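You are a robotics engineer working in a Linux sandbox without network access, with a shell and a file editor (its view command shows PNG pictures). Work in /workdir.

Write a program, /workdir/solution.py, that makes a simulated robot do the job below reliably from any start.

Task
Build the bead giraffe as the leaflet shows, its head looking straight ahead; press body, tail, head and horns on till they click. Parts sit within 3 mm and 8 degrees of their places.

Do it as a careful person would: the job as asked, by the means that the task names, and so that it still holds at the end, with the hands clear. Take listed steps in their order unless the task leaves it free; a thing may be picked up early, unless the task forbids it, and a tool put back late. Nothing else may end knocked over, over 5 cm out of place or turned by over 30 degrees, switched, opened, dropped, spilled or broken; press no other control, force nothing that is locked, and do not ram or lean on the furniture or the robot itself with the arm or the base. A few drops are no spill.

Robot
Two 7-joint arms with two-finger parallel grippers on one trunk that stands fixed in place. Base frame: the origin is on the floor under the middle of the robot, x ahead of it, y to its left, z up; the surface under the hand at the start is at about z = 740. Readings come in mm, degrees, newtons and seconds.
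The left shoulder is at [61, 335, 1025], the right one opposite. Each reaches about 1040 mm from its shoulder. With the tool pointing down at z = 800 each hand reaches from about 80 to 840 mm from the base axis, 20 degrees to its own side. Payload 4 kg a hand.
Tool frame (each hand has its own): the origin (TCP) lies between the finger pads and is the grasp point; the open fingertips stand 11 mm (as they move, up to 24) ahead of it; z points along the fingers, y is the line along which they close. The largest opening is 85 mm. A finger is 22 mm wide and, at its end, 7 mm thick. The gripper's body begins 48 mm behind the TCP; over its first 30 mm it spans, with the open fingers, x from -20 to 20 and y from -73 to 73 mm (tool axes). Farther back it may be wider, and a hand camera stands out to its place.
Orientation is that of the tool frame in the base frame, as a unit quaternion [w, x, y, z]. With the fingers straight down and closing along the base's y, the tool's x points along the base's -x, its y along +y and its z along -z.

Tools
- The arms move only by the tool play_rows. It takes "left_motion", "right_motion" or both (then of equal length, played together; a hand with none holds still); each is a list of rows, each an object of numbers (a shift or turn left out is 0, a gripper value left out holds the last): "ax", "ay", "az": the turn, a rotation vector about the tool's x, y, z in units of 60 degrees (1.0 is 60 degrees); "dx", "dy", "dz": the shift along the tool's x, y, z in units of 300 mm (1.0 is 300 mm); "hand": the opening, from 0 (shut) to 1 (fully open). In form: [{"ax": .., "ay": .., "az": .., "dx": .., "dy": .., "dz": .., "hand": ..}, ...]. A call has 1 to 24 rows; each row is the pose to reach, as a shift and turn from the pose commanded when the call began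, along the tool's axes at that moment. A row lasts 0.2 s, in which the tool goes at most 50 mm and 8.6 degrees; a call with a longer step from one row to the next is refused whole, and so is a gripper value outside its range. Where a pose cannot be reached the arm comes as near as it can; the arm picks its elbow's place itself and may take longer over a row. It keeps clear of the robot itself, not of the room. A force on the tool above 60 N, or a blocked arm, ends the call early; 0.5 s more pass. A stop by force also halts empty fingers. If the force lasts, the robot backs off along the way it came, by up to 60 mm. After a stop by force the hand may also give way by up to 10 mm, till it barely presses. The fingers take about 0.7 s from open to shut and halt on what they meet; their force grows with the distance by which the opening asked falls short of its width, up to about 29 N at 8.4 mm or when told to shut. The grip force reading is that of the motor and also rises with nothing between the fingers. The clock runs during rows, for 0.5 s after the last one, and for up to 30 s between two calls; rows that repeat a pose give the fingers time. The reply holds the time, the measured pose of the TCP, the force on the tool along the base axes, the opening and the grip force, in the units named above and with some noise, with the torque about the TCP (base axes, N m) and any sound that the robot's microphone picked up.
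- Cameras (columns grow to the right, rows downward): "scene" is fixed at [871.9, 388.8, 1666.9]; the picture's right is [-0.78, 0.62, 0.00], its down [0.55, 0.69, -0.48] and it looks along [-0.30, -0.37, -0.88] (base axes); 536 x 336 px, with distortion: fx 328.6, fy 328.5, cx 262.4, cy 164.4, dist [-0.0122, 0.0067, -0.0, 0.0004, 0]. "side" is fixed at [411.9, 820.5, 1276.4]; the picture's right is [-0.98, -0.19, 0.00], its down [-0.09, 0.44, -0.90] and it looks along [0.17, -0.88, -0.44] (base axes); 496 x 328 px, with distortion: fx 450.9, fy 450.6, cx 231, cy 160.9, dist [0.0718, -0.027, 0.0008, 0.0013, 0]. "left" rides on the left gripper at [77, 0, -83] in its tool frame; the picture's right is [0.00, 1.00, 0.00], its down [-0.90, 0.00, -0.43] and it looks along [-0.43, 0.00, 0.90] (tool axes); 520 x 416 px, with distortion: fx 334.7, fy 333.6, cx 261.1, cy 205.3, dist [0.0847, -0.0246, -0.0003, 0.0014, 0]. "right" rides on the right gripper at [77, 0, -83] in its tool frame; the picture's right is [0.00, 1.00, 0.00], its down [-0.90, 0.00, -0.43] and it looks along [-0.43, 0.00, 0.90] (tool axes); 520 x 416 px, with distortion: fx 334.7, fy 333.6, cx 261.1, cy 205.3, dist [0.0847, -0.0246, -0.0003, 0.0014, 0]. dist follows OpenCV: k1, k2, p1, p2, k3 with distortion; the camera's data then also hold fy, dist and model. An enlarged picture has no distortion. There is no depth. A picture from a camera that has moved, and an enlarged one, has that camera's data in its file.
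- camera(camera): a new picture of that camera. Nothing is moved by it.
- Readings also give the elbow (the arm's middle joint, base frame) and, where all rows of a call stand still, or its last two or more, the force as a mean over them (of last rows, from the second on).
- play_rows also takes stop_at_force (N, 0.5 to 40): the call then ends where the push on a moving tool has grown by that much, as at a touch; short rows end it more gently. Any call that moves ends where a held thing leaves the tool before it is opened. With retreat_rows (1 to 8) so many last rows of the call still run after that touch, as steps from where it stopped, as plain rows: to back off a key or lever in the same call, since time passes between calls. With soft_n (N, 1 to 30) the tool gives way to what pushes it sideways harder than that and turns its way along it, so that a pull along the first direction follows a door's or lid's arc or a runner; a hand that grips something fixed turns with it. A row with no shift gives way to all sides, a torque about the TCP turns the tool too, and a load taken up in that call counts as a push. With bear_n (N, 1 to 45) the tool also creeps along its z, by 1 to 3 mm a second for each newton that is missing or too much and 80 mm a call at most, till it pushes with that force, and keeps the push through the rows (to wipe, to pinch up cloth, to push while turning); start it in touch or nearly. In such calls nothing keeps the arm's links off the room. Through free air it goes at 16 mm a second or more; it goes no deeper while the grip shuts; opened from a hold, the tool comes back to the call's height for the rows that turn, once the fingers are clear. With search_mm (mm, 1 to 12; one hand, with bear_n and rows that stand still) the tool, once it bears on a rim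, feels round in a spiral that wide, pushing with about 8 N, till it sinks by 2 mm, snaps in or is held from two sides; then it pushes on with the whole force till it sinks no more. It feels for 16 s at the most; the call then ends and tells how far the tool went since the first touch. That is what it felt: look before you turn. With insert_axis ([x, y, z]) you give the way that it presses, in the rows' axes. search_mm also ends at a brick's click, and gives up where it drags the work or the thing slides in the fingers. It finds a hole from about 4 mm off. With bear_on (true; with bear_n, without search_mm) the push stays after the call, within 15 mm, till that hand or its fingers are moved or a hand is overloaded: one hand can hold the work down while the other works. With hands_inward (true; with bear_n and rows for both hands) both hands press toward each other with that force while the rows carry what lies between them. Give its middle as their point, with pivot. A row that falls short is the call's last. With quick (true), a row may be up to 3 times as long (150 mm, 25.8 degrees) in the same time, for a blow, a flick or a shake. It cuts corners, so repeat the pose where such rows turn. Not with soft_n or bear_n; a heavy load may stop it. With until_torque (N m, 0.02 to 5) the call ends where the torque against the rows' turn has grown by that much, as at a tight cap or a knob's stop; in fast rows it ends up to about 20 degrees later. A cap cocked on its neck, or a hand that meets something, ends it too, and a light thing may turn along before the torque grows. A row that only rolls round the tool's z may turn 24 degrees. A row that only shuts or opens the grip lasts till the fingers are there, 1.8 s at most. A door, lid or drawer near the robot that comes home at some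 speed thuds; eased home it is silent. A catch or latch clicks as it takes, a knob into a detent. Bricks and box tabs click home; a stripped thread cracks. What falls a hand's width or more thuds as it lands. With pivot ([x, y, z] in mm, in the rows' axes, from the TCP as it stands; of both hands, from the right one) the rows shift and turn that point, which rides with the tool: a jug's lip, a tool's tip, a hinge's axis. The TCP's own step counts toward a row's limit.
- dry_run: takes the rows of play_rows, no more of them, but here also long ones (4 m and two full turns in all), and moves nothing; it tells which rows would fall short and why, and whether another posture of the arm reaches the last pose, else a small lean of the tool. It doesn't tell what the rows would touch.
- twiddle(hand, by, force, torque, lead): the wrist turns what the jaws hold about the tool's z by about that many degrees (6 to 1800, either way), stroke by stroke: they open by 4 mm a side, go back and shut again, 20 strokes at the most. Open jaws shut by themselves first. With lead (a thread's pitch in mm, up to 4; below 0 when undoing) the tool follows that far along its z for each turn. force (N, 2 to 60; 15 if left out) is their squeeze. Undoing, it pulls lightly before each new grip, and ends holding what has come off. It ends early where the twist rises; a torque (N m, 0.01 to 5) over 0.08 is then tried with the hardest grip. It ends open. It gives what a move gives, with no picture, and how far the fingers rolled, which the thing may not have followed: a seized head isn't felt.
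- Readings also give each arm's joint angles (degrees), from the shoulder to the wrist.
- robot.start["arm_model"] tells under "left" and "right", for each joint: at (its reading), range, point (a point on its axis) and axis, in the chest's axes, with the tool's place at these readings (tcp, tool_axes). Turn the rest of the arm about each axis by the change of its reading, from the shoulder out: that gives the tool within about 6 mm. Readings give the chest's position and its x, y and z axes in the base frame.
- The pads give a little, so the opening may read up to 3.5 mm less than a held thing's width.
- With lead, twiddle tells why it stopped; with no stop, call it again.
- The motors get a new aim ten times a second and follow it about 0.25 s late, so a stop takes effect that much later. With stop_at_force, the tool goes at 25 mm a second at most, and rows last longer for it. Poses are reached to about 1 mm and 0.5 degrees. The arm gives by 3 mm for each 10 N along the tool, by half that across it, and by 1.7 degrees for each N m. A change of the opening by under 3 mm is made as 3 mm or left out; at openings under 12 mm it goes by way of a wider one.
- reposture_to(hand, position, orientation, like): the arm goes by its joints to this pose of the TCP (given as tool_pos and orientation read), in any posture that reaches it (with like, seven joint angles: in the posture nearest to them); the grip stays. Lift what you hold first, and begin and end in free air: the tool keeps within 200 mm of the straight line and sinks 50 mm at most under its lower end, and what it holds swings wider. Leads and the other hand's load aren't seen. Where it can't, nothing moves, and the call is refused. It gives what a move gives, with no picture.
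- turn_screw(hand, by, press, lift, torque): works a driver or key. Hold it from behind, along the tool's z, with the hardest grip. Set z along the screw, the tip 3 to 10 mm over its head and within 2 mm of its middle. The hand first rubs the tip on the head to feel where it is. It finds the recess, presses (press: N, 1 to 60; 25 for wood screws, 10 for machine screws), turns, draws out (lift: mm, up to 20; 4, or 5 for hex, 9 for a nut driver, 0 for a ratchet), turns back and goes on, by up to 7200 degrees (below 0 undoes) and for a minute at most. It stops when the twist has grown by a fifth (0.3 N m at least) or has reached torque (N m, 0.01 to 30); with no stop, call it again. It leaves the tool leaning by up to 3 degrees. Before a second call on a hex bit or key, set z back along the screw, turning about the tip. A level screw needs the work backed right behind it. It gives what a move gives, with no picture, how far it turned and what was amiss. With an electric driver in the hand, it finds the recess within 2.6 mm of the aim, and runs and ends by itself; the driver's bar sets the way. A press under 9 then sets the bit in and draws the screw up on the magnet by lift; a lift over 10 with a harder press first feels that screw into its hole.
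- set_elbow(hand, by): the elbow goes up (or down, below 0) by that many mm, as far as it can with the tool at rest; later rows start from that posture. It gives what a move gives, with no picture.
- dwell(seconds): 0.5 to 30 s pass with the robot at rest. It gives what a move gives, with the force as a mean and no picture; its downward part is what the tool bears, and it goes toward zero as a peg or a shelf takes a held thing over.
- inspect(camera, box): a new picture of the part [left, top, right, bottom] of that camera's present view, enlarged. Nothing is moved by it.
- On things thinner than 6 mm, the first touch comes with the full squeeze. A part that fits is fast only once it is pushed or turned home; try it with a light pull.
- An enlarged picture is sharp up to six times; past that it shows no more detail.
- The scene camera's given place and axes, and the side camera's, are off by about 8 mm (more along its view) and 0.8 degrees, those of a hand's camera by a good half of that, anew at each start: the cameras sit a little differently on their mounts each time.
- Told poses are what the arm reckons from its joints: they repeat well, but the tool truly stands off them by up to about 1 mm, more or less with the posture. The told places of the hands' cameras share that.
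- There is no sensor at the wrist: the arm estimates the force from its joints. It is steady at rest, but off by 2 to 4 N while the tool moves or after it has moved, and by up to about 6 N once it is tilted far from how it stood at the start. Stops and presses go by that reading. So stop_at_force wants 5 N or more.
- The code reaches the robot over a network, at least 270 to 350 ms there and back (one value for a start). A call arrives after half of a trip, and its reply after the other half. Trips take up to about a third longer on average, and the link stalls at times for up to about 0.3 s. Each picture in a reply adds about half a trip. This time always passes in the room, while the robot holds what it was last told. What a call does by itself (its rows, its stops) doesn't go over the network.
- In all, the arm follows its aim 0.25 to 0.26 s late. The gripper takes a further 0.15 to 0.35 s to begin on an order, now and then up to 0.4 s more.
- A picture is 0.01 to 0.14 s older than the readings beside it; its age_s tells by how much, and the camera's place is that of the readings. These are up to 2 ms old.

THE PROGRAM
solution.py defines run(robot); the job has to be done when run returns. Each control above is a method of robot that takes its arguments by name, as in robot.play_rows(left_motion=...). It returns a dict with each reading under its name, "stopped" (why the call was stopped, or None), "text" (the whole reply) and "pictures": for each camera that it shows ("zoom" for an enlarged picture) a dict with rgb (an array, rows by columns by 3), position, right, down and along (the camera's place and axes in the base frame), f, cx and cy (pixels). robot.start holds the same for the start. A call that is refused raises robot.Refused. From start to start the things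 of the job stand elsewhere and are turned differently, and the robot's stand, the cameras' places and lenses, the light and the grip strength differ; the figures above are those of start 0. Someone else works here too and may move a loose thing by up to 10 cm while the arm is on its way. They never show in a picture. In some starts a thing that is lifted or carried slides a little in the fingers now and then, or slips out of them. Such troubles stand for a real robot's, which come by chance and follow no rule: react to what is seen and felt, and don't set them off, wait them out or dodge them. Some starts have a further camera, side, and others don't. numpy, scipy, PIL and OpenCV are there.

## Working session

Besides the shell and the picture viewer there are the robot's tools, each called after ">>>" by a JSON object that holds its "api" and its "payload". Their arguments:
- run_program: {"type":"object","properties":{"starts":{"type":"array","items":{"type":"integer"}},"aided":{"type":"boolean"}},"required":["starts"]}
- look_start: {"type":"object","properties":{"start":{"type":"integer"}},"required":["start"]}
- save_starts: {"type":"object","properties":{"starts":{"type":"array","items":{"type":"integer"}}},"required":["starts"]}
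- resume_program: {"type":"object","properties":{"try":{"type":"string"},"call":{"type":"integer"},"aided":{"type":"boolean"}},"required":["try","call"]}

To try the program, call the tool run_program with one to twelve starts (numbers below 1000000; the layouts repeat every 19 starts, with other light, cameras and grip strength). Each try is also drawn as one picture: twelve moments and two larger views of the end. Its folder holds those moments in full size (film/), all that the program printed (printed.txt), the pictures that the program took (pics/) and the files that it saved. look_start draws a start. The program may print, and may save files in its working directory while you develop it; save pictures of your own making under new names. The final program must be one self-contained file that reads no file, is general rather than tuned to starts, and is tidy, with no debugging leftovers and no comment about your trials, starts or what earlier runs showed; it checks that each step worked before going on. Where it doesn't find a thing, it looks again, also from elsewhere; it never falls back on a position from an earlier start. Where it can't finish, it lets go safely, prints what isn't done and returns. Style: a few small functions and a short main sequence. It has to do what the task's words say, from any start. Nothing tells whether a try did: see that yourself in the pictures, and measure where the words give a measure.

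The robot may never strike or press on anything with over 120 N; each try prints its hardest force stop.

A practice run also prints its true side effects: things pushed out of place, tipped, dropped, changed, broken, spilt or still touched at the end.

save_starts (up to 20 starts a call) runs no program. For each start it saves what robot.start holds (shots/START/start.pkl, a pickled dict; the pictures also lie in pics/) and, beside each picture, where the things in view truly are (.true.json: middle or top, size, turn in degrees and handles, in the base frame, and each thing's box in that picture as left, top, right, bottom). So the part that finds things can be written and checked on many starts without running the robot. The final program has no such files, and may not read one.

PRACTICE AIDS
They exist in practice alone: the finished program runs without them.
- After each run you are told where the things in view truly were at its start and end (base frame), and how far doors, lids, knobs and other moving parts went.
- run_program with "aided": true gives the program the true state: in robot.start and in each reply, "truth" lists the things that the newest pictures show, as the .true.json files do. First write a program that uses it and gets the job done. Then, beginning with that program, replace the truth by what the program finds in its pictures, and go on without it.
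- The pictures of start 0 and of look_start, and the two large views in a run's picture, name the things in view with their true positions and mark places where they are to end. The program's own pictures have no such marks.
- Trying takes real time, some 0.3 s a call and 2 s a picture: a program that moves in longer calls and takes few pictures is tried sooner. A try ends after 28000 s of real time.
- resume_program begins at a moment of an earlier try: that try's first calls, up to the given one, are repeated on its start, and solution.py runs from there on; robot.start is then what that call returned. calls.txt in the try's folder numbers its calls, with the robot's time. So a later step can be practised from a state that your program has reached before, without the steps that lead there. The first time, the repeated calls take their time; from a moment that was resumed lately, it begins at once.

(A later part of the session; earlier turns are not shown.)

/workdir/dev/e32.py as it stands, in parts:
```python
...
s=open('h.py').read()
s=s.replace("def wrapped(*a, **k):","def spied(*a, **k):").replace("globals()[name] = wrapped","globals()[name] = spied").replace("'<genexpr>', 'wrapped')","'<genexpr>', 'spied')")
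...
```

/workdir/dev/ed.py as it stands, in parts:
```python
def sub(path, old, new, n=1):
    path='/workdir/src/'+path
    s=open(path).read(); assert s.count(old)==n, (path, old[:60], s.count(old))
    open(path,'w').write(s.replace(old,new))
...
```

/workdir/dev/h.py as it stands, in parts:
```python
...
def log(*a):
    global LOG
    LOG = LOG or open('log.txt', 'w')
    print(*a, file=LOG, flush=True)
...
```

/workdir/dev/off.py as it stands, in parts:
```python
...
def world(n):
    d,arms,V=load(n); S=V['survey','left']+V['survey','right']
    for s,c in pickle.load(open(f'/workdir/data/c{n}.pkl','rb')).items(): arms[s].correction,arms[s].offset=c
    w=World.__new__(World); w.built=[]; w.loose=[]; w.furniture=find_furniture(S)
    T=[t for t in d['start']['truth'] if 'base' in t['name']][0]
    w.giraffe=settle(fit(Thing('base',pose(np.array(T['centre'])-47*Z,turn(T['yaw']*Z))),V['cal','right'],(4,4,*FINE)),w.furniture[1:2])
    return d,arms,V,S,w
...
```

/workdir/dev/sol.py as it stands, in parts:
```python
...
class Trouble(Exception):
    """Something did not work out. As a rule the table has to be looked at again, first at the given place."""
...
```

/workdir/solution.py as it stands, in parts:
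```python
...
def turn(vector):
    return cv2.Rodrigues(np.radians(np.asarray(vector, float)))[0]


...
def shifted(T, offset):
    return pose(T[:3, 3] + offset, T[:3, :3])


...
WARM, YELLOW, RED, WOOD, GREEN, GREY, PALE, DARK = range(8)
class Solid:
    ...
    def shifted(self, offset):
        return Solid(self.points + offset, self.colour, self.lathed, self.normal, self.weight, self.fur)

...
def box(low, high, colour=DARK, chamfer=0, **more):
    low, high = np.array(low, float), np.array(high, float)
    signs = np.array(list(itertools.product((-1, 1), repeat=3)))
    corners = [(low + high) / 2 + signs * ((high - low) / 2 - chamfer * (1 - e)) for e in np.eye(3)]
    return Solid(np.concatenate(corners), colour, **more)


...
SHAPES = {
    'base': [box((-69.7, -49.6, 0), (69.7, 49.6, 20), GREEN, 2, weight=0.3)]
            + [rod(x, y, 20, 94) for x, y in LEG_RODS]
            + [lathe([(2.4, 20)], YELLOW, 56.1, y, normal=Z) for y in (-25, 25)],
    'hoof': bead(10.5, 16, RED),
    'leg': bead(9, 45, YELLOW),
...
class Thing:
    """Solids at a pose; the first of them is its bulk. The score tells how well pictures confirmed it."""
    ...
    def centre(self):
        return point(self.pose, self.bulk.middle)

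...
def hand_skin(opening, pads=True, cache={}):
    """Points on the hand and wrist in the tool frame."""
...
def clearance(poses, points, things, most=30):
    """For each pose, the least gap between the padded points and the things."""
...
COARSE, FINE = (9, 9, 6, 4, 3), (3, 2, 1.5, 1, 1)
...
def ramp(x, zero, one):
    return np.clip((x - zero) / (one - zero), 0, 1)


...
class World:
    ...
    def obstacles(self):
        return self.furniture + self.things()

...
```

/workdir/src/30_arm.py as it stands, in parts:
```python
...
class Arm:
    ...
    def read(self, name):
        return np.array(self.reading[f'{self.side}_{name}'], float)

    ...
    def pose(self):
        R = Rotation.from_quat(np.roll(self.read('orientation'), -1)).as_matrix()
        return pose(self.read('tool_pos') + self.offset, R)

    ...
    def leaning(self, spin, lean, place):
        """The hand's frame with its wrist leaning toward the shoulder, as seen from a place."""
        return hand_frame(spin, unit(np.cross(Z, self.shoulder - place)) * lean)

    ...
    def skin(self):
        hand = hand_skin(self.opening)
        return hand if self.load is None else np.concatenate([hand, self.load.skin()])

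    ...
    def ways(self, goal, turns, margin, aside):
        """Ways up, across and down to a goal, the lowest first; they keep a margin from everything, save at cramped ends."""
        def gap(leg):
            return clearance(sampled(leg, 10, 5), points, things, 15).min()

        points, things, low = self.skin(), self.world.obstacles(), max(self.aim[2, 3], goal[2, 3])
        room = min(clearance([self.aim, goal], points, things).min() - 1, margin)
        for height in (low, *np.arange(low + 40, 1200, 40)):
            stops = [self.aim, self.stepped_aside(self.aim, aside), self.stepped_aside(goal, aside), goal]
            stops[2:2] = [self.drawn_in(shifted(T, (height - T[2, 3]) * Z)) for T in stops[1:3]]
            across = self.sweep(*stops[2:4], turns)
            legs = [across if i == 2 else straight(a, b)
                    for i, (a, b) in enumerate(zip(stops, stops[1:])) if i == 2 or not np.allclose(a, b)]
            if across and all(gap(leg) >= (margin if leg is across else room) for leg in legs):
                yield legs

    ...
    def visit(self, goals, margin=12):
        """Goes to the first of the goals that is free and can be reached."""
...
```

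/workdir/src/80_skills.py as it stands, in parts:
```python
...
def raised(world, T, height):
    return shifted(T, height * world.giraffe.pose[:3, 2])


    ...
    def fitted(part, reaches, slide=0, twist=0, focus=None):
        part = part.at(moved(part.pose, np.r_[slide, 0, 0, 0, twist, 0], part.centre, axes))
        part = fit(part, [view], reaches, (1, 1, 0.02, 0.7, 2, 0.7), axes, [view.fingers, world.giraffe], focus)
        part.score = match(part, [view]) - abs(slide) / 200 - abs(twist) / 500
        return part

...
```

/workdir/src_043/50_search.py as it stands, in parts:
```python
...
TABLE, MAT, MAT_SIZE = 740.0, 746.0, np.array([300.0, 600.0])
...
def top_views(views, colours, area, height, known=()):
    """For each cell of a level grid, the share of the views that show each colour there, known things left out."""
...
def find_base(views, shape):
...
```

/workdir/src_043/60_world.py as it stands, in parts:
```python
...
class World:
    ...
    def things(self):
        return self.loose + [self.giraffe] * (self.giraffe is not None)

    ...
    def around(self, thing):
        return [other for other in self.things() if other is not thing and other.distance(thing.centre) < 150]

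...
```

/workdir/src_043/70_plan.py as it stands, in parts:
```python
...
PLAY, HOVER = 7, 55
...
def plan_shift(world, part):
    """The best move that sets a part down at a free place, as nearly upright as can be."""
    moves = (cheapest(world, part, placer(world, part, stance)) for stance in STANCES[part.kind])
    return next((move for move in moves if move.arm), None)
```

```bash
cd /workdir; cp -r src src_044; cd dev; cat ed.py; cat mk.sh; python3 - <<'EOF'
import re
p='/workdir/src/30_arm.py'; s=open(p).read()
a='''        """Ways up, across and down to a goal, the lowest first; they keep a margin from everything, save at cramped ends."""'''
b='''        """Ways up, across and down to a goal, the level ones first; they keep a margin from everything, save at cramped ends."""'''
assert a in s; s=s.replace(a,b)
a='''        points, things, low = self.skin(), self.world.obstacles(), max(self.aim[2, 3], goal[2, 3])
'''
b='''        points, things, (low, high) = self.skin(), self.world.obstacles(), sorted((self.aim[2, 3], goal[2, 3]))
'''
assert a in s; s=s.replace(a,b)
a='''        for height in (low, *np.arange(low + 40, 1200, 40)):
'''
b='''        for height in (high, *np.arange(high + 40, 1200, 40), *np.arange(high - 40, low, -40)):
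'''
assert a in s; s=s.replace(a,b)
a='''shifted(T, (height - T[2, 3]) * Z)) for T in stops[1:3]]'''
b='''shifted(T, max(height - T[2, 3], 0) * Z)) for T in stops[1:3]]'''
assert a in s; s=s.replace(a,b)
open(p,'w').write(s)
EOF
cd /workdir; bash dev/mk.sh 044_start60 405 8; head -c 0 solution.py; tail -5 solution.py
```

```text
def sub(path, old, new, n=1):
    path='/workdir/src/'+path
    s=open(path).read(); assert s.count(old)==n, (path, old[:60], s.count(old))
    open(path,'w').write(s.replace(old,new))
def block(path, start, end, new):
    """replace from the line starting with start up to (not including) end"""
    path='/workdir/src/'+path
    s=open(path).read(); i=s.index(start); j=s.index(end,i+1) if end else len(s)
    open(path,'w').write(s[:i]+new+s[j:])
# usage: mk.sh [rundir call] [until]
cd /workdir
if [ -n "$2" ]; then echo "RESUME, UNTIL = '/workdir/runs/$1/cp$2.pkl', ${3:-19}" > dev/m1.py; else echo "RESUME, UNTIL = None, ${1:-19}" > dev/m1.py; fi
python3 dev/build.py h.py m1.py
1962 lines
        pickle.dump(dict(rgb=v.rgb, told=v.told, f=v.f, centre=v.centre, H=H, opening=arm.opening, white=arm.white, correction=arm.correction, offset=arm.offset, before=pack(before), after=pack(arm.load),
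                         giraffe=pack(world.giraffe), step=STEPS.index(step), truth=tb), open(f'dump/{v.n:04d}.pkl', 'wb'))


RESUME, UNTIL = '/workdir/runs/044_start60/cp405.pkl', 8
```

>>> {"api": "resume_program", "payload": {"try": "runs/044_start60", "call": 405}}

```text
start 60: the program ran to its end; ended at 929 s after 77 calls; force stops 0; side effects: none; picture: runs/045_start60/film.png
truly, at the start (base frame, mm): giraffe base middle [532.0, -15.0, 793.0], turned -174.0 degrees; hoof bead middle [588.0, 114.0, 754.0], turned 43.0 degrees; leg bead middle [733.0, 23.0, 768.0], turned -33.0 degrees; hoof bead middle [538.0, 125.0, 754.0], turned -70.0 degrees; leg bead middle [641.0, 32.0, 768.0], turned 73.0 degrees; hoof bead middle [592.0, -130.0, 754.0], turned 179.0 degrees; leg bead middle [780.0, 149.0, 768.0], turned -59.0 degrees; hoof bead middle [496.0, 120.0, 748.0], turned -162.0 degrees; leg bead middle [831.0, 14.0, 755.0], turned -131.0 degrees; neck bead middle [522.0, -167.0, 754.0], turned 1.0 degrees; neck bead middle [620.0, -239.0, 754.0], turned -55.0 degrees; neck bead middle [452.0, -259.0, 748.0], turned 73.0 degrees; neck bead middle [502.0, -101.0, 751.0], turned 30.0 degrees; neck bead middle [647.0, -163.0, 754.0], turned 5.0 degrees; neck bead middle [779.0, -223.0, 754.0], turned 90.0 degrees; giraffe body middle [741.0, -22.0, 773.0], turned -130.0 degrees
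truly, at the end (base frame, mm): giraffe base middle [419.0, -1.0, 787.0], turned -180.0 degrees; hoof bead middle [452.0, -15.0, 768.0], turned 45.0 degrees; leg bead middle [386.0, 18.0, 798.0], turned 92.0 degrees; hoof bead middle [387.0, 18.0, 768.0], turned -99.0 degrees; leg bead middle [387.0, -20.0, 798.0], turned 38.0 degrees; hoof bead middle [452.0, 14.0, 768.0], turned -99.0 degrees; leg bead middle [453.0, -14.0, 798.0], turned 70.0 degrees; hoof bead middle [387.0, -20.0, 768.0], turned 128.0 degrees; leg bead middle [452.0, 13.0, 798.0], turned 164.0 degrees; neck bead middle [522.0, -167.0, 754.0], turned 1.0 degrees; neck bead middle [620.0, -239.0, 754.0], turned -55.0 degrees; neck bead middle [452.0, -259.0, 748.0], turned 73.0 degrees; neck bead middle [502.0, -101.0, 751.0], turned 30.0 degrees; neck bead middle [647.0, -163.0, 754.0], turned 5.0 degrees; neck bead middle [779.0, -223.0, 754.0], turned 90.0 degrees; giraffe body middle [640.0, -60.0, 819.0], turned -150.0 degrees
Not done: stop; Not done: not put on: body, tail, orange, yellow, orange, yellow, orange, yellow, head, horn, horn
```

```bash
cd /workdir; grep -v "fit " runs/045_start60/log.txt | head -20 | cut -c1-250; grep -c TROUBLE runs/045_start60/log.txt; diff -r src src_044
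```

```text
  plan_shift cpu13 l c3.2 w18 tip[ 2.8  0.  21. ] lean36/0 b118 leg[830.6  12.3 756.3] y34.8 t68.9 s0.69
  plan_shift cpu1 r c2.2 w6 tip[33.  -5.1 45.9] lean50/40 b59 body[783.4 -57.6 773. ] y-129.8 t90.0 s0.63
406 dry park>travel>in_reach left hand would fall short: row 2 (row 2: joint 6 at its end (1 is at the shoulder); short by 5.0 mm and 0.0 degrees; another posture of the arm reaches the last pose)
407 dry park>travel>in_reach left hand would fall short: row 3, 4 (row 3: joint 6 at its end (1 is at the shoulder); short by 53.0 mm and 0.0 degrees; another posture of the arm reaches the last pose)
409 t766 use>park>travel l 20 [ 348.1  402.5 1050. ] F [-0.3 -0.4 -1.4] o 28.0 J-83,11,-81,103,13,78,102 
410 t767 use>park>travel l 3 [ 342.3  441.4 1054. ] F [ 0.1 -0.1 -1.8] o 28.0 J-93,13,-87,103,16,78,112 
411 t770 pick>spread>grip r 3 [ 341.9 -441.1 1056.1] F [-0.5 -0.9 -3.5] o 22.7 J-77,47,-115,103,43,101,70 
413 t775 shift>pick>travel r 20 [ 624.6 -113.5 1039.7] F [-0.7  0.8 -4.2] o 22.7 J22,44,-40,66,67,93,-77 
414 t779 shift>pick>travel r 16 [692.3 -25.7 816.9] F [ 0.3  1.  -3.1] o 22.7 J34,70,-29,58,82,79,-121 
415 inspect pick>zoom>zoom 
416 t781 shift>pick>glide r 6 [711.1 -41.7 797.8] F [ 0.  -0.3 -3.2] o 22.7 J32,71,-28,58,83,76,-121 
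417 t784 shift>pick>feel r 9 [724.6 -52.4 781.8] F [ 0.1  0.5 -3. ] o 22.7 J31,73,-27,57,84,74,-120 
418 t786 shift>pick>grip r 3 [725.2 -53.2 782. ] F [-0.4  0.4 -3.4] o 6.1 J31,73,-27,57,84,74,-120 
419 t788 shift>pick>glide r 7 [725.3 -53.2 807.8] F [-0.8  0.5 -5. ] o 6.1 J30,71,-29,57,84,76,-119 
421 t793 shift>set_down>travel r 20 [ 589.8 -123.   878.9] F [-0.3  1.1 -3.9] o 6.1 J-2,62,-55,56,37,88,-97 
422 t797 shift>set_down>travel r 15 [615.2 -84.4 836. ] F [-0.8  0.6 -1.7] o 6.1 J-13,77,-64,51,23,80,-86 
423 t799 shift>set_down>feel r 7 [615.6 -85.  822.9] F [-0.3  0.  -1.9] o 6.1 J-13,78,-65,52,24,79,-86 
424 t803 shift>set_down>feel r 13 [615.3 -84.4 810.5] F [-2.4  0.2  1.8] o 6.1 J-13,79,-65,52,24,78,-85 
425 t804 shift>set_down>glide r 2 [615.3 -84.4 810.5] F [-2.   0.4  0.7] o 6.1 J-13,79,-65,52,24,78,-85 
426 t806 set_down>let_go>grip r 3 [615.3 -84.4 810.4] F [-1.9 -0.2 -0.1] o 16.0 J-13,79,-65,52,24,78,-85 
0
diff -r src/30_arm.py src_044/30_arm.py
199c199
<         """Ways up, across and down to a goal, the level ones first; they keep a margin from everything, save at cramped ends."""
---
>         """Ways up, across and down to a goal, the lowest first; they keep a margin from everything, save at cramped ends."""
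203c203
<         points, things, (low, high) = self.skin(), self.world.obstacles(), sorted((self.aim[2, 3], goal[2, 3]))
---
>         points, things, low = self.skin(), self.world.obstacles(), max(self.aim[2, 3], goal[2, 3])
205c205
<         for height in (high, *np.arange(high + 40, 1200, 40), *np.arange(high - 40, low, -40)):
---
>         for height in (low, *np.arange(low + 40, 1200, 40)):
207c207
<             stops[2:2] = [self.drawn_in(shifted(T, max(height - T[2, 3], 0) * Z)) for T in stops[1:3]]
---
>             stops[2:2] = [self.drawn_in(shifted(T, (height - T[2, 3]) * Z)) for T in stops[1:3]]
```

```bash
cd /workdir
sed -i "/^ *log(/d; /^ *for view in views: overlay/d" src/80_skills.py src/90_main.py; diff src/80_skills.py src_044/80_skills.py | cut -c1-120; diff src/90_main.py src_044/90_main.py
cat >> dev/h.py <<'EOF'
_trouble_init = Trouble.__init__
def trouble_init(self, message, *a, **k):
    _trouble_init(self, message, *a, **k); log('TROUBLE', message)
Trouble.__init__ = trouble_init
EOF
cat dev/build.py; cat src/20_shapes.py
```

```text
175a176
>         log('depth', step.kind, (along, across), round(-early, 1), round(rim - arm.pose[2, 3], 1))
242a244
>     log('touch', arm.pose[:3, 3] - touch[:3, 3])
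243a246
>     log('touch', arm.pose[:3, 3] - touch[:3, 3], arm.read('contact_force'))
278a282,283
>     log('HEAD', len(views), round(match(body, views, [head]), 2), round(match(head, views), 2), inverse(body.pose @ se
>     for view in views: overlay(view, [body, head])
117a118
>             log('TROUBLE', trouble)
import sys,glob
files=sorted(glob.glob('/workdir/src/*.py'))
s=''.join(open(f).read() for f in files)
open('/workdir/dev/sol.py','w').write(s)
for a in sys.argv[1:]: s+='\n\n'+open('/workdir/dev/'+a).read()
open('/workdir/solution.py','w').write(s)
compile(s,'solution.py','exec'); print(s.count('\n'),'lines')
# ---------------------------------------------------------------- shapes

WARM, YELLOW, RED, WOOD, GREEN, GREY, PALE, DARK = range(8)


class Solid:
    """A convex solid, or with a normal a flat mark on a face; colour names the channel that shows it."""

    def __init__(self, points, colour, lathed=False, normal=None, weight=1.0, fur=0.0):
        self.points, self.colour, self.lathed, self.normal = points, colour, lathed, normal
        self.weight, self.fur = weight, fur
        self.middle, self.half = (points.max(0) + points.min(0)) / 2, np.ptp(points, axis=0) / 2

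    def shifted(self, offset):
        return Solid(self.points + offset, self.colour, self.lathed, self.normal, self.weight, self.fur)

    def distance(self, points):
        """Signed distance of points to the box or cylinder around the solid."""
        q = np.abs(points - self.middle)
        if self.lathed:
            q = np.stack([np.hypot(q[..., 0], q[..., 1]), q[..., 2]], -1)
        q = q - self.half[-q.shape[-1]:]
        return np.linalg.norm(np.maximum(q, 0), axis=-1) + np.minimum(q.max(-1), 0)

    def entry(self, origin, rays):
        """How far rays from an origin run before they enter that box or cylinder; infinite if they miss it."""
        start = origin - self.middle
        with np.errstate(all='ignore'):
            middle, half = -start / rays, self.half / np.abs(rays)
            if self.lathed:
                slope = (rays[:, :2] ** 2).sum(1, keepdims=True)
                middle[:, :2] = -rays[:, :2] @ start[:2, None] / slope
                half[:, :2] = np.sqrt(middle[:, :2] ** 2 - (start[:2] @ start[:2] - self.half[0] ** 2) / slope)
            near, far = (middle - half).max(1), (middle + half).min(1)
            return np.where((near < far) & (far > 0), near, np.inf)

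    def skin(self, spacing, pad=0.0):
        """Points on the surface, as rows of x, y, z and a safety pad."""
        axes = [np.linspace(-1, 1, int(2 * h / spacing) + 2) for h in self.half]
        grid = np.stack(np.meshgrid(*axes), -1).reshape(-1, 3)
        grid = grid[np.abs(grid).max(1) > 0.999]
        if self.lathed:
            grid[:, :2] = unit(grid[:, :2]) * np.abs(grid[:, :2]).max(1, keepdims=True)
        return np.c_[self.middle + grid * self.half, np.full(len(grid), pad)]


def lathe(profile, colour, x=0, y=0, **more):
    a = np.radians(np.arange(0, 360, 12))
    rings = [np.c_[x + r * np.cos(a), y + r * np.sin(a), np.full(len(a), z)] for r, z in profile]
    return Solid(np.concatenate(rings), colour, True, **more)


def box(low, high, colour=DARK, chamfer=0, **more):
    low, high = np.array(low, float), np.array(high, float)
    signs = np.array(list(itertools.product((-1, 1), repeat=3)))
    corners = [(low + high) / 2 + signs * ((high - low) / 2 - chamfer * (1 - e)) for e in np.eye(3)]
    return Solid(np.concatenate(corners), colour, **more)


def hole(r, x, y, z, facing=1):
    return lathe([(r, z)], DARK, x, y, normal=facing * Z)


def rod(x, y, foot, top):
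    return lathe([(3, foot), (3, top - 1), (2, top)], WOOD, x, y)


def pin():
    return lathe([(1.9, -PIN), (2.5, 0.6 - PIN), (2.5, 0)], WOOD)


def bead(r, height, colour):
    barrel = [(r - 0.9, 0), (r - 0.15, 3), (r - 0.15, height - 3), (r - 0.9, height)]
    return [lathe(barrel, colour), hole(3.35, 0, 0, height - 0.8), hole(3.35, 0, 0, 0.8, -1)]


def ear(side):
    outline = [(-28, 10, 18), (-28, 10, 24), (-34, 13.5, 16), (-34, 13.5, 26), (-44, 19, 22)]
    return Solid(np.array([(x, side * (y + t), z) for x, y, z in outline for t in (-1, 1)], float), RED, weight=0.0)


PIN = 9.3
LEG_RODS = [(33, 19), (33, -19), (-33, 14), (-33, -14)]
NECK_ROD, TAIL_HOLE, HORN_HOLES, NECK_SOCKET = (33, 0), (-39, 0), [(-13, 10), (-13, -10)], (-13, 0)
BALL = [(9 * np.cos(a), 19.7 + 9 * np.sin(a)) for a in np.linspace(-1.5, 1.5, 13)]
SHAPES = {
    'base': [box((-69.7, -49.6, 0), (69.7, 49.6, 20), GREEN, 2, weight=0.3)]
            + [rod(x, y, 20, 94) for x, y in LEG_RODS]
            + [lathe([(2.4, 20)], YELLOW, 56.1, y, normal=Z) for y in (-25, 25)],
    'hoof': bead(10.5, 16, RED),
    'leg': bead(9, 45, YELLOW),
    'orange': bead(12, 16, RED),
    'yellow': bead(12, 16, YELLOW),
    'body': [box((-50.9, -27, 0), (50.9, 27, 36), WARM, 2.7), rod(*NECK_ROD, 36, 145), hole(2.7, *TAIL_HOLE, 36)]
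            + [hole(3.3, x, y, 0, -1) for x, y in LEG_RODS],
    'head': [box((-28.8, -17.7, 0), (28.8, 17.7, 28), WARM, 2.4), box((11.7, -17.7, 0), (28.8, 17.7, 28), RED, 2.4),
             ear(1), ear(-1), hole(3.2, *NECK_SOCKET, 0, -1)] + [hole(2.7, x, y, 28) for x, y in HORN_HOLES],
    'horn': [lathe([(4.5, 9.5), (6.1, 12.4), (6.1, 19), (4.2, 21.6), (0.5, 22.8)], RED),
             lathe([(4, 0), (4, 9.5)], RED), pin()],
    'tail': [lathe(BALL, RED, weight=0.5, fur=2.3), lathe([(4.5, 0), (4.5, 10)], YELLOW), pin()],
    'block': [box((-65, -20, 0), (65, 20, 16), WARM, 1, weight=0.3)] + [hole(2.9, x, 0, 16) for x in (-45, 0, 45)],
}
BEADS, PEGS = ('hoof', 'leg', 'orange', 'yellow'), ('horn', 'tail')
SMALL = BEADS + PEGS


class Thing:
    """Solids at a pose; the first of them is its bulk. The score tells how well pictures confirmed it."""

    def __init__(self, kind, T, shape=None):
        self.kind, self.pose, self.shape, self.score = kind, T, shape or SHAPES[kind], 0.0
        self.solids = [s for s in self.shape if s.normal is None]
        self.bulk = self.solids[0]

    @property
    def centre(self):
        return point(self.pose, self.bulk.middle)

    def at(self, T):
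        thing = copy.copy(self)
        thing.pose = T
        return thing

    def corners(self):
        return apply(self.pose, np.concatenate([s.points for s in self.solids]))

    def skin(self, spacing=7):
        points = np.concatenate([s.skin(spacing) for s in self.solids])
        return np.c_[apply(self.pose, points[:, :3]), points[:, 3]]

    def distance(self, points):
        local = apply(inverse(self.pose), points)
        return np.min([s.distance(local) for s in self.solids], axis=0)


def entries(things, origin, rays):
    """For each solid of the things, the solid and where rays from an origin enter it."""
    for thing in things:
        start, local = point(inverse(thing.pose), origin), rays @ thing.pose[:3, :3]
        for solid in thing.solids:
            yield solid, solid.entry(start, local)


def in_sight(points, eye, things):
    depths = np.linalg.norm(points - eye, axis=1)
    return np.all([entry > depths - 2.5 for _, entry in entries(things, eye, unit(points - eye))], axis=0)


def fingertip(opening):
    """How far the fingertips stand ahead of the TCP."""
    return np.sqrt(57.15 ** 2 - (opening / 2 - 5.7) ** 2) - 33.0


def finger_solids(opening):
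    """Pad, fingertip, link and knuckle of one finger, then of the other, in the tool frame."""
    y, tip = opening / 2, fingertip(opening)
    finger = [box((-11, y, tip - 37.5), (11, y + 7.5, tip)),
              box((-7, y + 7, tip - 42), (7, y + 13, tip - 6)),
              box((-14, y + 3, tip - 58), (14, y + 31, tip - 40)),
              box((-19, y * 0.6 + 4, -98), (19, 64 + y / 5, tip - 58))]
    return finger + [Solid(solid.points * [1, -1, 1], DARK) for solid in finger]


def hand_skin(opening, pads=True, cache={}):
    """Points on the hand and wrist in the tool frame."""
    key = round(opening), pads
    if key not in cache:
        fingers = zip(finger_solids(key[0]), (5, 7, 10, 16) * 2, (0, 1, 2, 4) * 2)
        cache[key] = np.concatenate([solid.skin(spacing, pad) for solid, spacing, pad in fingers if pads or pad] + [
            box((-15, -25, -98), (15, 25, -48)).skin(10, 2),
            lathe([(39, -145), (39, -96)], DARK).skin(18, 6),
            box((-58, -20, -120), (-36, 20, -78)).skin(16, 6),
            box((36, -15, -122), (102, 15, -74)).skin(16, 8),
            box((40, -48, -178), (92, 48, -148)).skin(24, 12),
            lathe([(48, -355), (48, -145)], DARK).skin(32, 18)])
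    return cache[key]


def clearance(poses, points, things, most=30):
    """For each pose, the least gap between the padded points and the things."""
    where = apply(np.reshape(poses, (-1, 4, 4)), points[:, :3])
    flat, pads = where.reshape(-1, 3), np.tile(points[:, 3], len(where))
    gaps = np.full(len(flat), float(most))
    for thing in things:
        corners = thing.corners()
        low, high = corners.min(0) - most, corners.max(0) + most
        near = np.flatnonzero(flat[:, 2] < high[2])
        near = near[((flat[near] > low) & (flat[near] < high)).all(1)]
        if len(near):
            gaps[near] = np.minimum(gaps[near], thing.distance(flat[near]) - pads[near])
    return gaps.reshape(len(where), -1).min(1)
```

```bash
cd /workdir; cat src/40_vision.py; python3 -m pyflakes --version; python3 -m pycodestyle --version
```

```text
# ---------------------------------------------------------------- pictures and fitting

COARSE, FINE = (9, 9, 6, 4, 3), (3, 2, 1.5, 1, 1)


def camera_pose(picture):
    axes = np.stack([picture['right'], picture['down'], picture['along']], 1)
    return pose(picture['position'], Rotation.from_matrix(axes).as_matrix())


def ramp(x, zero, one):
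    return np.clip((x - zero) / (one - zero), 0, 1)


def colour_channels(image):
    """How well each pixel fits each of the colours."""
    hue, sat, value = cv2.split(cv2.cvtColor(image + 2, cv2.COLOR_RGB2HSV))
    hue = (hue + 60) % 360 - 60
    dim = ramp(value, 62, 38)
    warm = ramp(sat - 0.08 * dim, 0.25, 0.52) * ramp(hue, -15, -5) * ramp(hue - 8 * dim, 75, 58)
    channels = [warm,
                warm * ramp(hue, 33, 41) * ramp(sat, 0.4, 0.7),
                warm * np.maximum(ramp(hue, 40, 33), dim),
                warm * ramp(hue, 26, 32),
                ramp(sat, 0.3, 0.6) * ramp(hue, 62, 80) * ramp(hue, 140, 125),
                ramp(sat, 0.2, 0.08) * ramp(value, 25, 50),
                ramp(sat, 0.08, 0.2) * ramp(hue, 80, 100) * ramp(hue, 190, 170),
                np.log(260 / value) / 5]
    return [(255 * np.clip(c, 0, 1)).astype(np.uint8) for c in channels]


def white_of(views):
    """The colour cast and gain of a camera, taken from the grey mat and the white leaflets."""
    pixels = np.concatenate([view.rgb[::6, ::6].reshape(-1, 3) for view in views])
    shades = np.log(pixels[pixels.min(1) > 30].astype(float))
    tints = shades - shades.mean(1, keepdims=True)
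    pale = tints[np.linalg.norm(tints, axis=1) < 0.4]
    cast = np.median(pale[pale[:, 1] < np.percentile(pale[:, 1], 25)], 0)
    for _ in range(15):
        weights = np.exp(-((tints - cast) ** 2).sum(1) / 0.003)
        cast = np.average(tints, 0, weights)
    return np.exp(np.average(shades, 0, weights)) / 140


class View:
    def __init__(self, picture, arm):
        self.arm, self.rgb, self.told = arm, picture['rgb'], camera_pose(picture)
        self.f, self.centre = picture['f'], np.array([picture['cx'], picture['cy']])
        self.size = np.array(self.rgb.shape[1::-1])
        self.fingers = arm.fingers(arm.pose)
        self.develop()

    def develop(self):
        self.channels = colour_channels(cv2.GaussianBlur(self.rgb * np.float32(1 / self.arm.white), (0, 0), 0.7))
        return self

    @property
    def pose(self):
        return shifted(self.told @ self.arm.correction, self.arm.offset)

    def project(self, points):
        T = self.pose
        q = (points - T[:3, 3]) @ T[:3, :3]
        return q[..., :2] / np.maximum(q[..., 2:], 1) * self.f + self.centre, q

    def sees(self, pixels, border=3):
        return ((pixels > border) & (pixels < self.size - 1 - border)).all(-1)

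    def cover(self, things, height):
        """Mask of the pixels that these things fill, but for the base's plate if it lies below a height."""
        mask = np.zeros(self.size[::-1], np.uint8)
        for thing in things:
            for solid in thing.solids:
                corners = apply(thing.pose, solid.points)
                if solid.colour != GREEN or corners[:, 2].max() > height:
                    pixels = np.clip(self.project(corners)[0], -9999, 9999)
                    cv2.fillConvexPoly(mask, cv2.convexHull(pixels.astype(np.int32)), 1)
        return cv2.dilate(mask, np.ones((5, 5)))

    def ground(self, image, corner, cell, shape):
        """An image of this view laid flat on a level grid, whose rows run along x."""
        lens = np.array([[self.f, 0, self.centre[0]], [0, self.f, self.centre[1]], [0, 0, 1]])
        H = lens @ self.pose[:3, :3].T @ np.c_[cell * Y, cell * X, corner - self.pose[:3, 3]]
        return cv2.warpPerspective(image, H, tuple(shape[::-1]), flags=cv2.INTER_LINEAR | cv2.WARP_INVERSE_MAP)


def sample(image, pixels, normals, offsets):
    where = (pixels[:, None] + normals[:, None] * offsets[..., None]).astype(np.float32)
    return cv2.remap(image, where, None, cv2.INTER_LINEAR, borderMode=cv2.BORDER_REPLICATE).astype(np.float32)


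def find_edges(view, colour, pixels, normals, reach, rough, sharp):
    """How far out along each normal a thing of this colour ends, and how clearly."""
    offsets, rows = np.arange(-13, 14) * max(reach / 10, 0.6), np.arange(len(pixels))
    profile = cv2.blur(sample(view.channels[colour], pixels, normals, offsets), (3, 1)) / (30 if colour == DARK else 255)
    clarity = np.maximum(profile[:, 1:-5] - profile[:, 5:-1], 0)
    if colour != DARK and not rough:
        shades = cv2.blur(np.log(sample(view.rgb, pixels, normals, offsets) + 20), (3, 1))
        contrast = ramp(np.linalg.norm(shades[:, 1:-5] - shades[:, 5:-1], axis=2), 0.15, 0.8)
        clarity = 0.7 * clarity + 0.4 * contrast * profile[:, 1:-5]
    best = np.argmax(clarity * (1 - 0.3 * np.linspace(-1, 1, 21) ** 2), 1)
    peak = np.maximum(clarity - 0.7 * clarity[rows, best, None], 0) * (np.abs(np.arange(21) - best[:, None]) < 3) + 1e-9
    offsets = peak @ offsets[3:-3] / peak.sum(1)
    if sharp:
        near = offsets[:, None] + np.arange(-6, 7) * 0.5
        colours = sample(view.rgb, pixels, normals, near)
        peak = ((colours[:, 2:] - colours[:, :-2]) ** 2).sum(2) ** 2 * np.sqrt(np.hanning(13)[1:-1]) + 1e-9
        offsets = (peak * near[:, 1:-1]).sum(1) / peak.sum(1)
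    return offsets, ramp(clarity[rows, best], 0.15, 0.85)


Edges = namedtuple('Edges', 'place outward offset strength weight solid colour')


def outline(view, solid, T, reach):
    """Points around a solid's silhouette, with the distance to the edge that the picture shows."""
    corners, camera = apply(T, solid.points), view.pose
    facing = solid.normal is None or angle(T[:3, :3] @ solid.normal, camera[:3, 3] - corners[0]) < 70
    pixels, q = view.project(corners)
    scale = view.f / q[:, 2].mean()
    a = cv2.convexHull(pixels.astype(np.float32), returnPoints=False)[:, 0]
    b = np.r_[a[1:], a[0]]
    sides = pixels[b] - pixels[a]
    lengths = np.hypot(*sides.T) + 1e-9
    ends = np.cumsum(lengths)
    n = int(np.clip(ends[-1] / scale / 1.5, 16, 120))
    along = (np.arange(n) + 0.5) * ends[-1] / n
    k = np.searchsorted(ends, along)
    places = corners[b[k]] + (corners[a[k]] - corners[b[k]]) * ((ends[k] - along) / lengths[k])[:, None]
    pixels, q = view.project(places)
    normals = sides[k, ::-1] * [1, -1] / lengths[k, None]
    pixels += normals * solid.fur * scale
    offsets, strength = find_edges(view, solid.colour, pixels, normals, reach * scale, reach > 3, reach <= 1.5)
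    outward = np.c_[normals, -(normals * q[:, :2]).sum(1) / q[:, 2]] @ camera[:3, :3].T
    weight = solid.weight * facing * view.sees(pixels) * (q[:, 2] > 30)
    return Edges(places, outward, offsets * q[:, 2] / view.f, strength, weight, np.full(n, solid), np.full(n, solid.colour))


def join(edges):
    return Edges(*map(np.concatenate, zip(*edges)))


def unhidden(edges, view, things):
    """The edges, with no weight where the things hide them and little where they back them in a like colour."""
    eye, weight = view.pose[:3, 3], edges.weight.copy()
    sight = edges.place + 0.6 * edges.outward - eye
    depth, backed = np.linalg.norm(sight, axis=1), np.zeros(len(weight), bool)
    for solid, entry in entries(things, eye, unit(sight)):
        met = np.isfinite(entry) & (edges.solid != solid)
        weight[met & (entry < depth - 2.5)] = 0
        if solid.colour <= WOOD:
            backed |= met & (edges.colour <= WOOD) & ((edges.colour == WARM) | ((edges.colour == RED) == (solid.colour == RED)))
    return edges._replace(weight=weight * np.where(backed, 0.2, 1))


def edges_of(thing, view, reach, others=()):
    """The outlines of a thing's solids and marks in a view."""
    solids = [solid for solid in thing.shape if solid.weight and (solid.normal is None or reach < 10)]
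    return unhidden(join([outline(view, solid, thing.pose, reach) for solid in solids]), view, [thing, *others])


def motion(edges, centre, R=np.eye(3)):
    """How the edges move with a shift along, and a turn about, the axes R at a centre."""
    return np.c_[edges.outward @ R, np.radians(np.cross(edges.place - centre, edges.outward) @ R)]


def solve(J, edges, reach, spread, gone=0):
    """The robust step that brings the outline onto the edges; spread is what is expected before looking."""
    step, prior = np.zeros(J.shape[1]), 1 / np.square(spread)
    for _ in range(3):
        w = edges.weight * edges.strength / (1 + ((edges.offset - J @ step) / (0.3 * reach)) ** 2)
        step = np.linalg.solve(J.T @ (J * w[:, None]) + np.diag(prior), J.T @ (w * edges.offset) - prior * gone)
    return step


def moved(T, step, centre, R=np.eye(3)):
    rotation = turn(R @ step[3:])
    return pose(centre + R @ step[:3] - rotation @ centre, rotation) @ T


def fit(thing, views, reaches, spread=(10, 10, 10, 20, 20, 20), R=np.eye(3), others=(), focus=None):
    """The thing, moved to where the views show it.

    Spread limits its shift and turn along the axes R, and edges near the points of focus count most.
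    """
    gone = np.zeros(6)
    for reach in reaches if views else ():
        edges = join([edges_of(thing, view, reach, others) for view in views])
        centre = thing.centre if focus is None else apply(thing.pose, focus).mean(0)
        if focus is not None:
            away = np.linalg.norm(edges.place[:, None] - apply(thing.pose, focus), axis=2).min(1)
            edges = edges._replace(weight=edges.weight * 3 / (1 + (away / 20) ** 2) ** 2)
        step = solve(motion(edges, centre, R), edges, reach, spread, gone)
        thing, gone = thing.at(moved(thing.pose, step, centre, R)), gone + step
    return thing


def match(thing, views, others=()):
    """The share of a thing's outline that the views confirm, leaving out what others cover."""
    found, visible, whole = 0.0, 0.0, 1e-9
    for view in views:
        own = edges_of(thing, view, 1.5)
        edges = unhidden(own, view, [view.fingers, *others])
        J = edges.outward @ view.pose[:3, :2]
        miss = edges.offset - J @ solve(J, edges, 3, (0.6, 0.6))
        found += edges.weight @ (edges.strength / (1 + (miss / 0.7) ** 2))
        visible, whole = visible + edges.weight.sum(), whole + own.weight.sum()
    return found / max(visible, whole / 2)


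def best_views(views, place, count):
    """Views that show a place, from directions that differ as much as can be."""
    left = [view for view in views if view.sees(view.project(place)[0], 20)]
    left.sort(key=lambda view: np.linalg.norm(view.pose[:3, 3] - place) / view.f)
    chosen = left[:1]
    while len(chosen) < min(count, len(left)):
        chosen.append(max((view for view in left if view not in chosen),
                          key=lambda view: min(angle(view.pose[:3, 3] - place, c.pose[:3, 3] - place) for c in chosen)))
    return chosen


def calibrate(arm, base, views, floors):
    """Finds how the hand's camera truly sits, from views of the base; returns the base."""
    for reach in (12, 12, *COARSE, *FINE, 1):
        base = settle(base, floors, 20) if reach < 5 else base
        found = [edges_of(base, view, reach) for view in views]
        edges = join(found)
        J = np.concatenate([-motion(e, view.pose[:3, 3], view.pose[:3, :3]) for e, view in zip(found, views)])
        gone = np.r_[np.zeros(6), arm.correction[:3, 3], turn_of(arm.correction[:3, :3])]
        step = solve(np.c_[motion(edges, base.centre), J], edges, reach, [10, 10, 0.02, 5, 5, 5] + [5] * 3 + [0.6] * 3, gone)
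        base = base.at(moved(base.pose, step[:6], base.centre))
        arm.correction = arm.correction @ pose(step[6:9], turn(step[9:]))
    return settle(base, floors)
python3.13: No module named pyflakes
python3.13: No module named pycodestyle
```

```bash
cd /workdir; python3 dev/build.py; cat > dev/lint.py <<'EOF'
import ast, collections, builtins, re
s=open('/workdir/solution.py').read(); t=ast.parse(s)
loads=collections.Counter(n.id for n in ast.walk(t) if isinstance(n,ast.Name) and isinstance(n.ctx,ast.Load))
attrs=collections.Counter(n.attr for n in ast.walk(t) if isinstance(n,ast.Attribute) and isinstance(n.ctx,ast.Load))
stores={n.id for n in ast.walk(t) if isinstance(n,ast.Name) and isinstance(n.ctx,ast.Store)}
defs={n.name for n in ast.walk(t) if isinstance(n,(ast.FunctionDef,ast.ClassDef))}
args={n.arg for n in ast.walk(t) if isinstance(n,ast.arg)}
imps={(a.asname or a.name) for n in ast.walk(t) if isinstance(n,(ast.Import,ast.ImportFrom)) for a in n.names}
exc={n.name for n in ast.walk(t) if isinstance(n,ast.ExceptHandler)}
print('unused', [x for x in stores|defs|imps if not loads[x] and not attrs[x]])
print('undefined', [x for x in loads if x not in stores|defs|args|imps|exc and not hasattr(builtins,x)])
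print('attrs never read', {n.attr for n in ast.walk(t) if isinstance(n,ast.Attribute) and isinstance(n.ctx,ast.Store)}-set(attrs))
for f in ast.walk(t):
    if isinstance(f,ast.FunctionDef):
        l={n.id for n in ast.walk(f) if isinstance(n,ast.Name) and isinstance(n.ctx,ast.Load)}
        u=({n.id for n in ast.walk(f) if isinstance(n,ast.Name) and isinstance(n.ctx,ast.Store)}|{a.arg for a in f.args.args})-l-{'_','self'}
        if u: print(f.name,'unused locals',u)
        if f.end_lineno-f.lineno>28: print(f.name,'long',f.end_lineno-f.lineno)
print('max line',max(map(len,s.split('\n'))), sum(len(l)>132 for l in s.split('\n')))
print([l.strip() for l in s.split('\n') if '#' in l and '-----' not in l])
print(re.findall(r'open\(|pickle|truth|print\(',s))
EOF
python3 dev/lint.py
```

```text
1803 lines
unused ['run', '_']
undefined []
attrs never read set()
max line 140 8
['AT_EASE = [-85, 35, -105, 103, 35, 90, 85]  # joint angles of a parked arm', "FLANGE = pose(WRIST * Z, turn(180 * Z))  # the tool as seen from the wrist's last joint", 'self.aim, self.readings = self.pose, 1  # the commanded pose, and how many readings vouch for it', 'self.load = None  # the held thing, posed in the tool frame', "self.source, self.width = None, 0  # the hand's pose and opening when it took that thing", 'self.tried = []  # poses that were tried for the present step', '# -- reach', '# -- moving', 'detour = 0 if flipped else max(min(abs(end[0] - start[0]), 110) - start[1] - end[1], 0) / 2  # a straight wrist may flip', '# -- looking', '# The ways a part can rest: a turn that lays it on a side, and the headings worth trying.', 'self.clicked = False  # whether the part that was put on last has been heard to click', "self.fixed = {'base'}  # what is not moved out of the way; the block may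 be, but only once", '# -- taking pictures', '# -- making sense of them', "# A step puts a part's origin at a seat on the base. The part first meets its mates, the rod tips", '# or the hole, when it is higher by entry. Parts that click are pressed at a point of their own.', '# Where a part can be pinched: the middle, the line of closing, the width there, and how little it is liked.', '# How a part is set down: upright if that can be done, else on a side from which it can be raised.', 'moved_by += 600 * ramp(np.abs(poses[:, 1, 3]), 100, 400)  # both arms should reach it', 'if step is HEAD and early < 1:  # its socket is snug from the mouth on', 'world.record(world.built + [step])  # it has dropped into place']
['print(']
```

```bash
cd /workdir; awk 'length>128 {print FILENAME": "FNR": "length": "$0}' src/*.py
```

```text
src/30_arm.py: 199: 129:         """Ways up, across and down to a goal, the level ones first; they keep a margin from everything, save at cramped ends."""
src/50_search.py: 72: 132:         self.filled = ground * sum((floors == floor) * ramp(top_views(views, (WARM, YELLOW, RED), area, floor + 8, known), 0.5, 0.9)
src/50_search.py: 140: 133:               Thing('mat', pose((*middle, 0), turn(((yaw + 45) % 90 - 45) * Z)), [box((*-MAT_SIZE / 2, 700), (*MAT_SIZE / 2, MAT))])]
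src/60_world.py: 73: 130:             if arm.visit(pose(p, arm.leaning(spin * side, lean + 18 * (x > 700), p)) for p in places for lean in range(0, 40, 6)):
src/60_world.py: 111: 134:         guesses = [find_base(views, SHAPES['base'])] if self.giraffe is None else [self.giraffe, find_base(views, self.giraffe.shape)]
src/60_world.py: 134: 137:         near = [thing for thing in self.things() if np.abs(thing.centre[:2] - area.mean(0)).max() < np.ptp(area, axis=0).max() / 2 + 150]
src/70_plan.py: 12: 134:     *(Step(kind, (*NECK_ROD, 117.5 + 16 * i), [(*NECK_ROD, 226.5)], 109 - 16 * i) for i, kind in enumerate(('orange', 'yellow') * 3)),
src/70_plan.py: 34: 140: STANCES = {'base': [0 * X], 'block': [0 * X], 'body': [0 * X, 90 * X, -90 * X], 'head': [0 * X, 90 * Y], 'horn': [90 * Y], 'tail': [78 * Y],
src/80_skills.py: 4: 140: NUDGES = [(0, 0), (0, 0), (0.8, 0), (-0.8, 0), (0, 0.9), (0, -0.9), (0.9, 0.9), (-0.9, -0.9), (0.9, -0.9), (-0.9, 0.9), (1.7, 0), (-1.7, 0)]
src/80_skills.py: 47: 129:     """Lowers the held part until it stands, at the first of these poses of the hand that can be reached, and leaves it there."""
src/80_skills.py: 123: 133:     seen = fitted(slid if slid.score > still.score + 0.1 else still, FINE, focus=np.subtract(step.mates, step.seat) - step.entry * Z)
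src/80_skills.py: 135: 133:     giraffe = fit(world.giraffe, [wide], COARSE + FINE[:3], (8, 8, 0.02, 0.02, 0.02, 2), others=hiding + world.around(world.giraffe))
src/80_skills.py: 186: 130:     gaps = clearance([raised(world, home, height) for height in heights], hand_skin(arm.opening + PLAY + 3), world.obstacles(), 5)
src/90_main.py: 13: 129:         move = min(filter(None, [move] + [plan_shift(world, thing) for thing in near]), key=lambda move: move.cost, default=None)
```

```bash
cd /workdir/dev; python3 - <<'EOF'
from ed import *
sub('30_arm.py','"""Ways up, across and down to a goal, the level ones first; they keep a margin from everything, save at cramped ends."""',
 '"""Ways up, across and down to a goal, level ones first; they keep a margin from everything, save at cramped ends."""')
sub('50_search.py','''        self.filled = ground * sum((floors == floor) * ramp(top_views(views, (WARM, YELLOW, RED), area, floor + 8, known), 0.5, 0.9)
                                   for floor in np.unique(floors))
''','''        cuts = {floor: top_views(views, (WARM, YELLOW, RED), area, floor + 8, known) for floor in np.unique(floors)}
        self.filled = ground * sum((floors == floor) * ramp(cut, 0.5, 0.9) for floor, cut in cuts.items())
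''')
sub('50_search.py','''              Thing('mat', pose((*middle, 0), turn(((yaw + 45) % 90 - 45) * Z)), [box((*-MAT_SIZE / 2, 700), (*MAT_SIZE / 2, MAT))])]
''','''              Thing('mat', pose((*middle, 0), turn(((yaw + 45) % 90 - 45) * Z)),
                    [box((*-MAT_SIZE / 2, 700), (*MAT_SIZE / 2, MAT))])]
''')
sub('60_world.py','''            if arm.visit(pose(p, arm.leaning(spin * side, lean + 18 * (x > 700), p)) for p in places for lean in range(0, 40, 6)):
''','''            leans = np.arange(0, 40, 6) + 18 * (x > 700)
            if arm.visit(pose(p, arm.leaning(spin * side, lean, p)) for p in places for lean in leans):
''')
sub('60_world.py','''        guesses = [find_base(views, SHAPES['base'])] if self.giraffe is None else [self.giraffe, find_base(views, self.giraffe.shape)]
''','''        guesses = [self.giraffe, find_base(views, self.giraffe.shape)] if self.giraffe else [find_base(views, SHAPES['base'])]
''')
sub('60_world.py','''        near = [thing for thing in self.things() if np.abs(thing.centre[:2] - area.mean(0)).max() < np.ptp(area, axis=0).max() / 2 + 150]
''','''        reach = np.ptp(area, axis=0).max() / 2 + 150
        near = [thing for thing in self.things() if np.abs(thing.centre[:2] - area.mean(0)).max() < reach]
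''')
sub('70_plan.py','''109 - 16 * i) for i, kind in enumerate(('orange', 'yellow') * 3)),''','''109 - 16 * i)
      for i, kind in enumerate(('orange', 'yellow') * 3)),''')
sub('70_plan.py',''''head': [0 * X, 90 * Y], 'horn': [90 * Y], 'tail': [78 * Y],
           **dict''',''''head': [0 * X, 90 * Y],
           'horn': [90 * Y], 'tail': [78 * Y], **dict''')
sub('80_skills.py','''(0, 0.9), (0, -0.9), (0.9, 0.9),''','''(0, 0.9), (0, -0.9),
          (0.9, 0.9),''')
sub('80_skills.py','''"""Lowers the held part until it stands, at the first of these poses of the hand that can be reached, and leaves it there."""''',
'''"""Lowers the held part until it stands, at the first of these poses that the hand can reach, and leaves it there."""''')
sub('80_skills.py','''    seen = fitted(slid if slid.score > still.score + 0.1 else still, FINE, focus=np.subtract(step.mates, step.seat) - step.entry * Z)
''','''    mouths = np.subtract(step.mates, step.seat) - step.entry * Z
    seen = fitted(slid if slid.score > still.score + 0.1 else still, FINE, focus=mouths)
''')
sub('80_skills.py','''(8, 8, 0.02, 0.02, 0.02, 2), others=hiding + world.around(world.giraffe))''','''(8, 8, 0.02, 0.02, 0.02, 2),
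                  others=hiding + world.around(world.giraffe))''')
sub('80_skills.py','''    gaps = clearance([raised(world, home, height) for height in heights], hand_skin(arm.opening + PLAY + 3), world.obstacles(), 5)
''','''    poses = [raised(world, home, height) for height in heights]
    gaps = clearance(poses, hand_skin(arm.opening + PLAY + 3), world.obstacles(), 5)
''')
sub('90_main.py','''        move = min(filter(None, [move] + [plan_shift(world, thing) for thing in near]), key=lambda move: move.cost, default=None)
''','''        moves = [move] + [plan_shift(world, thing) for thing in near]
        move = min(filter(None, moves), key=lambda move: move.cost, default=None)
''')
EOF
cd /workdir; python3 dev/build.py; python3 dev/lint.py | head -5; cp solution.py v/final_046.py; cp -r src src_046
```

```text
1812 lines
unused ['run', '_']
undefined []
attrs never read set()
max line 128 0
['AT_EASE = [-85, 35, -105, 103, 35, 90, 85]  # joint angles of a parked arm', "FLANGE = pose(WRIST * Z, turn(180 * Z))  # the tool as seen from the wrist's last joint", 'self.aim, self.readings = self.pose, 1  # the commanded pose, and how many readings vouch for it', 'self.load = None  # the held thing, posed in the tool frame', "self.source, self.width = None, 0  # the hand's pose and opening when it took that thing", 'self.tried = []  # poses that were tried for the present step', '# -- reach', '# -- moving', 'detour = 0 if flipped else max(min(abs(end[0] - start[0]), 110) - start[1] - end[1], 0) / 2  # a straight wrist may flip', '# -- looking', '# The ways a part can rest: a turn that lays it on a side, and the headings worth trying.', 'self.clicked = False  # whether the part that was put on last has been heard to click', "self.fixed = {'base'}  # what is not moved out of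 the way; the block may be, but only once", '# -- taking pictures', '# -- making sense of them', "# A step puts a part's origin at a seat on the base. The part first meets its mates, the rod tips", '# or the hole, when it is higher by entry. Parts that click are pressed at a point of their own.', '# Where a part can be pinched: the middle, the line of closing, the width there, and how little it is liked.', '# How a part is set down: upright if that can be done, else on a side from which it can be raised.', 'moved_by += 600 * ramp(np.abs(poses[:, 1, 3]), 100, 400)  # both arms should reach it', 'if step is HEAD and early < 1:  # its socket is snug from the mouth on', 'world.record(world.built + [step])  # it has dropped into place']
```

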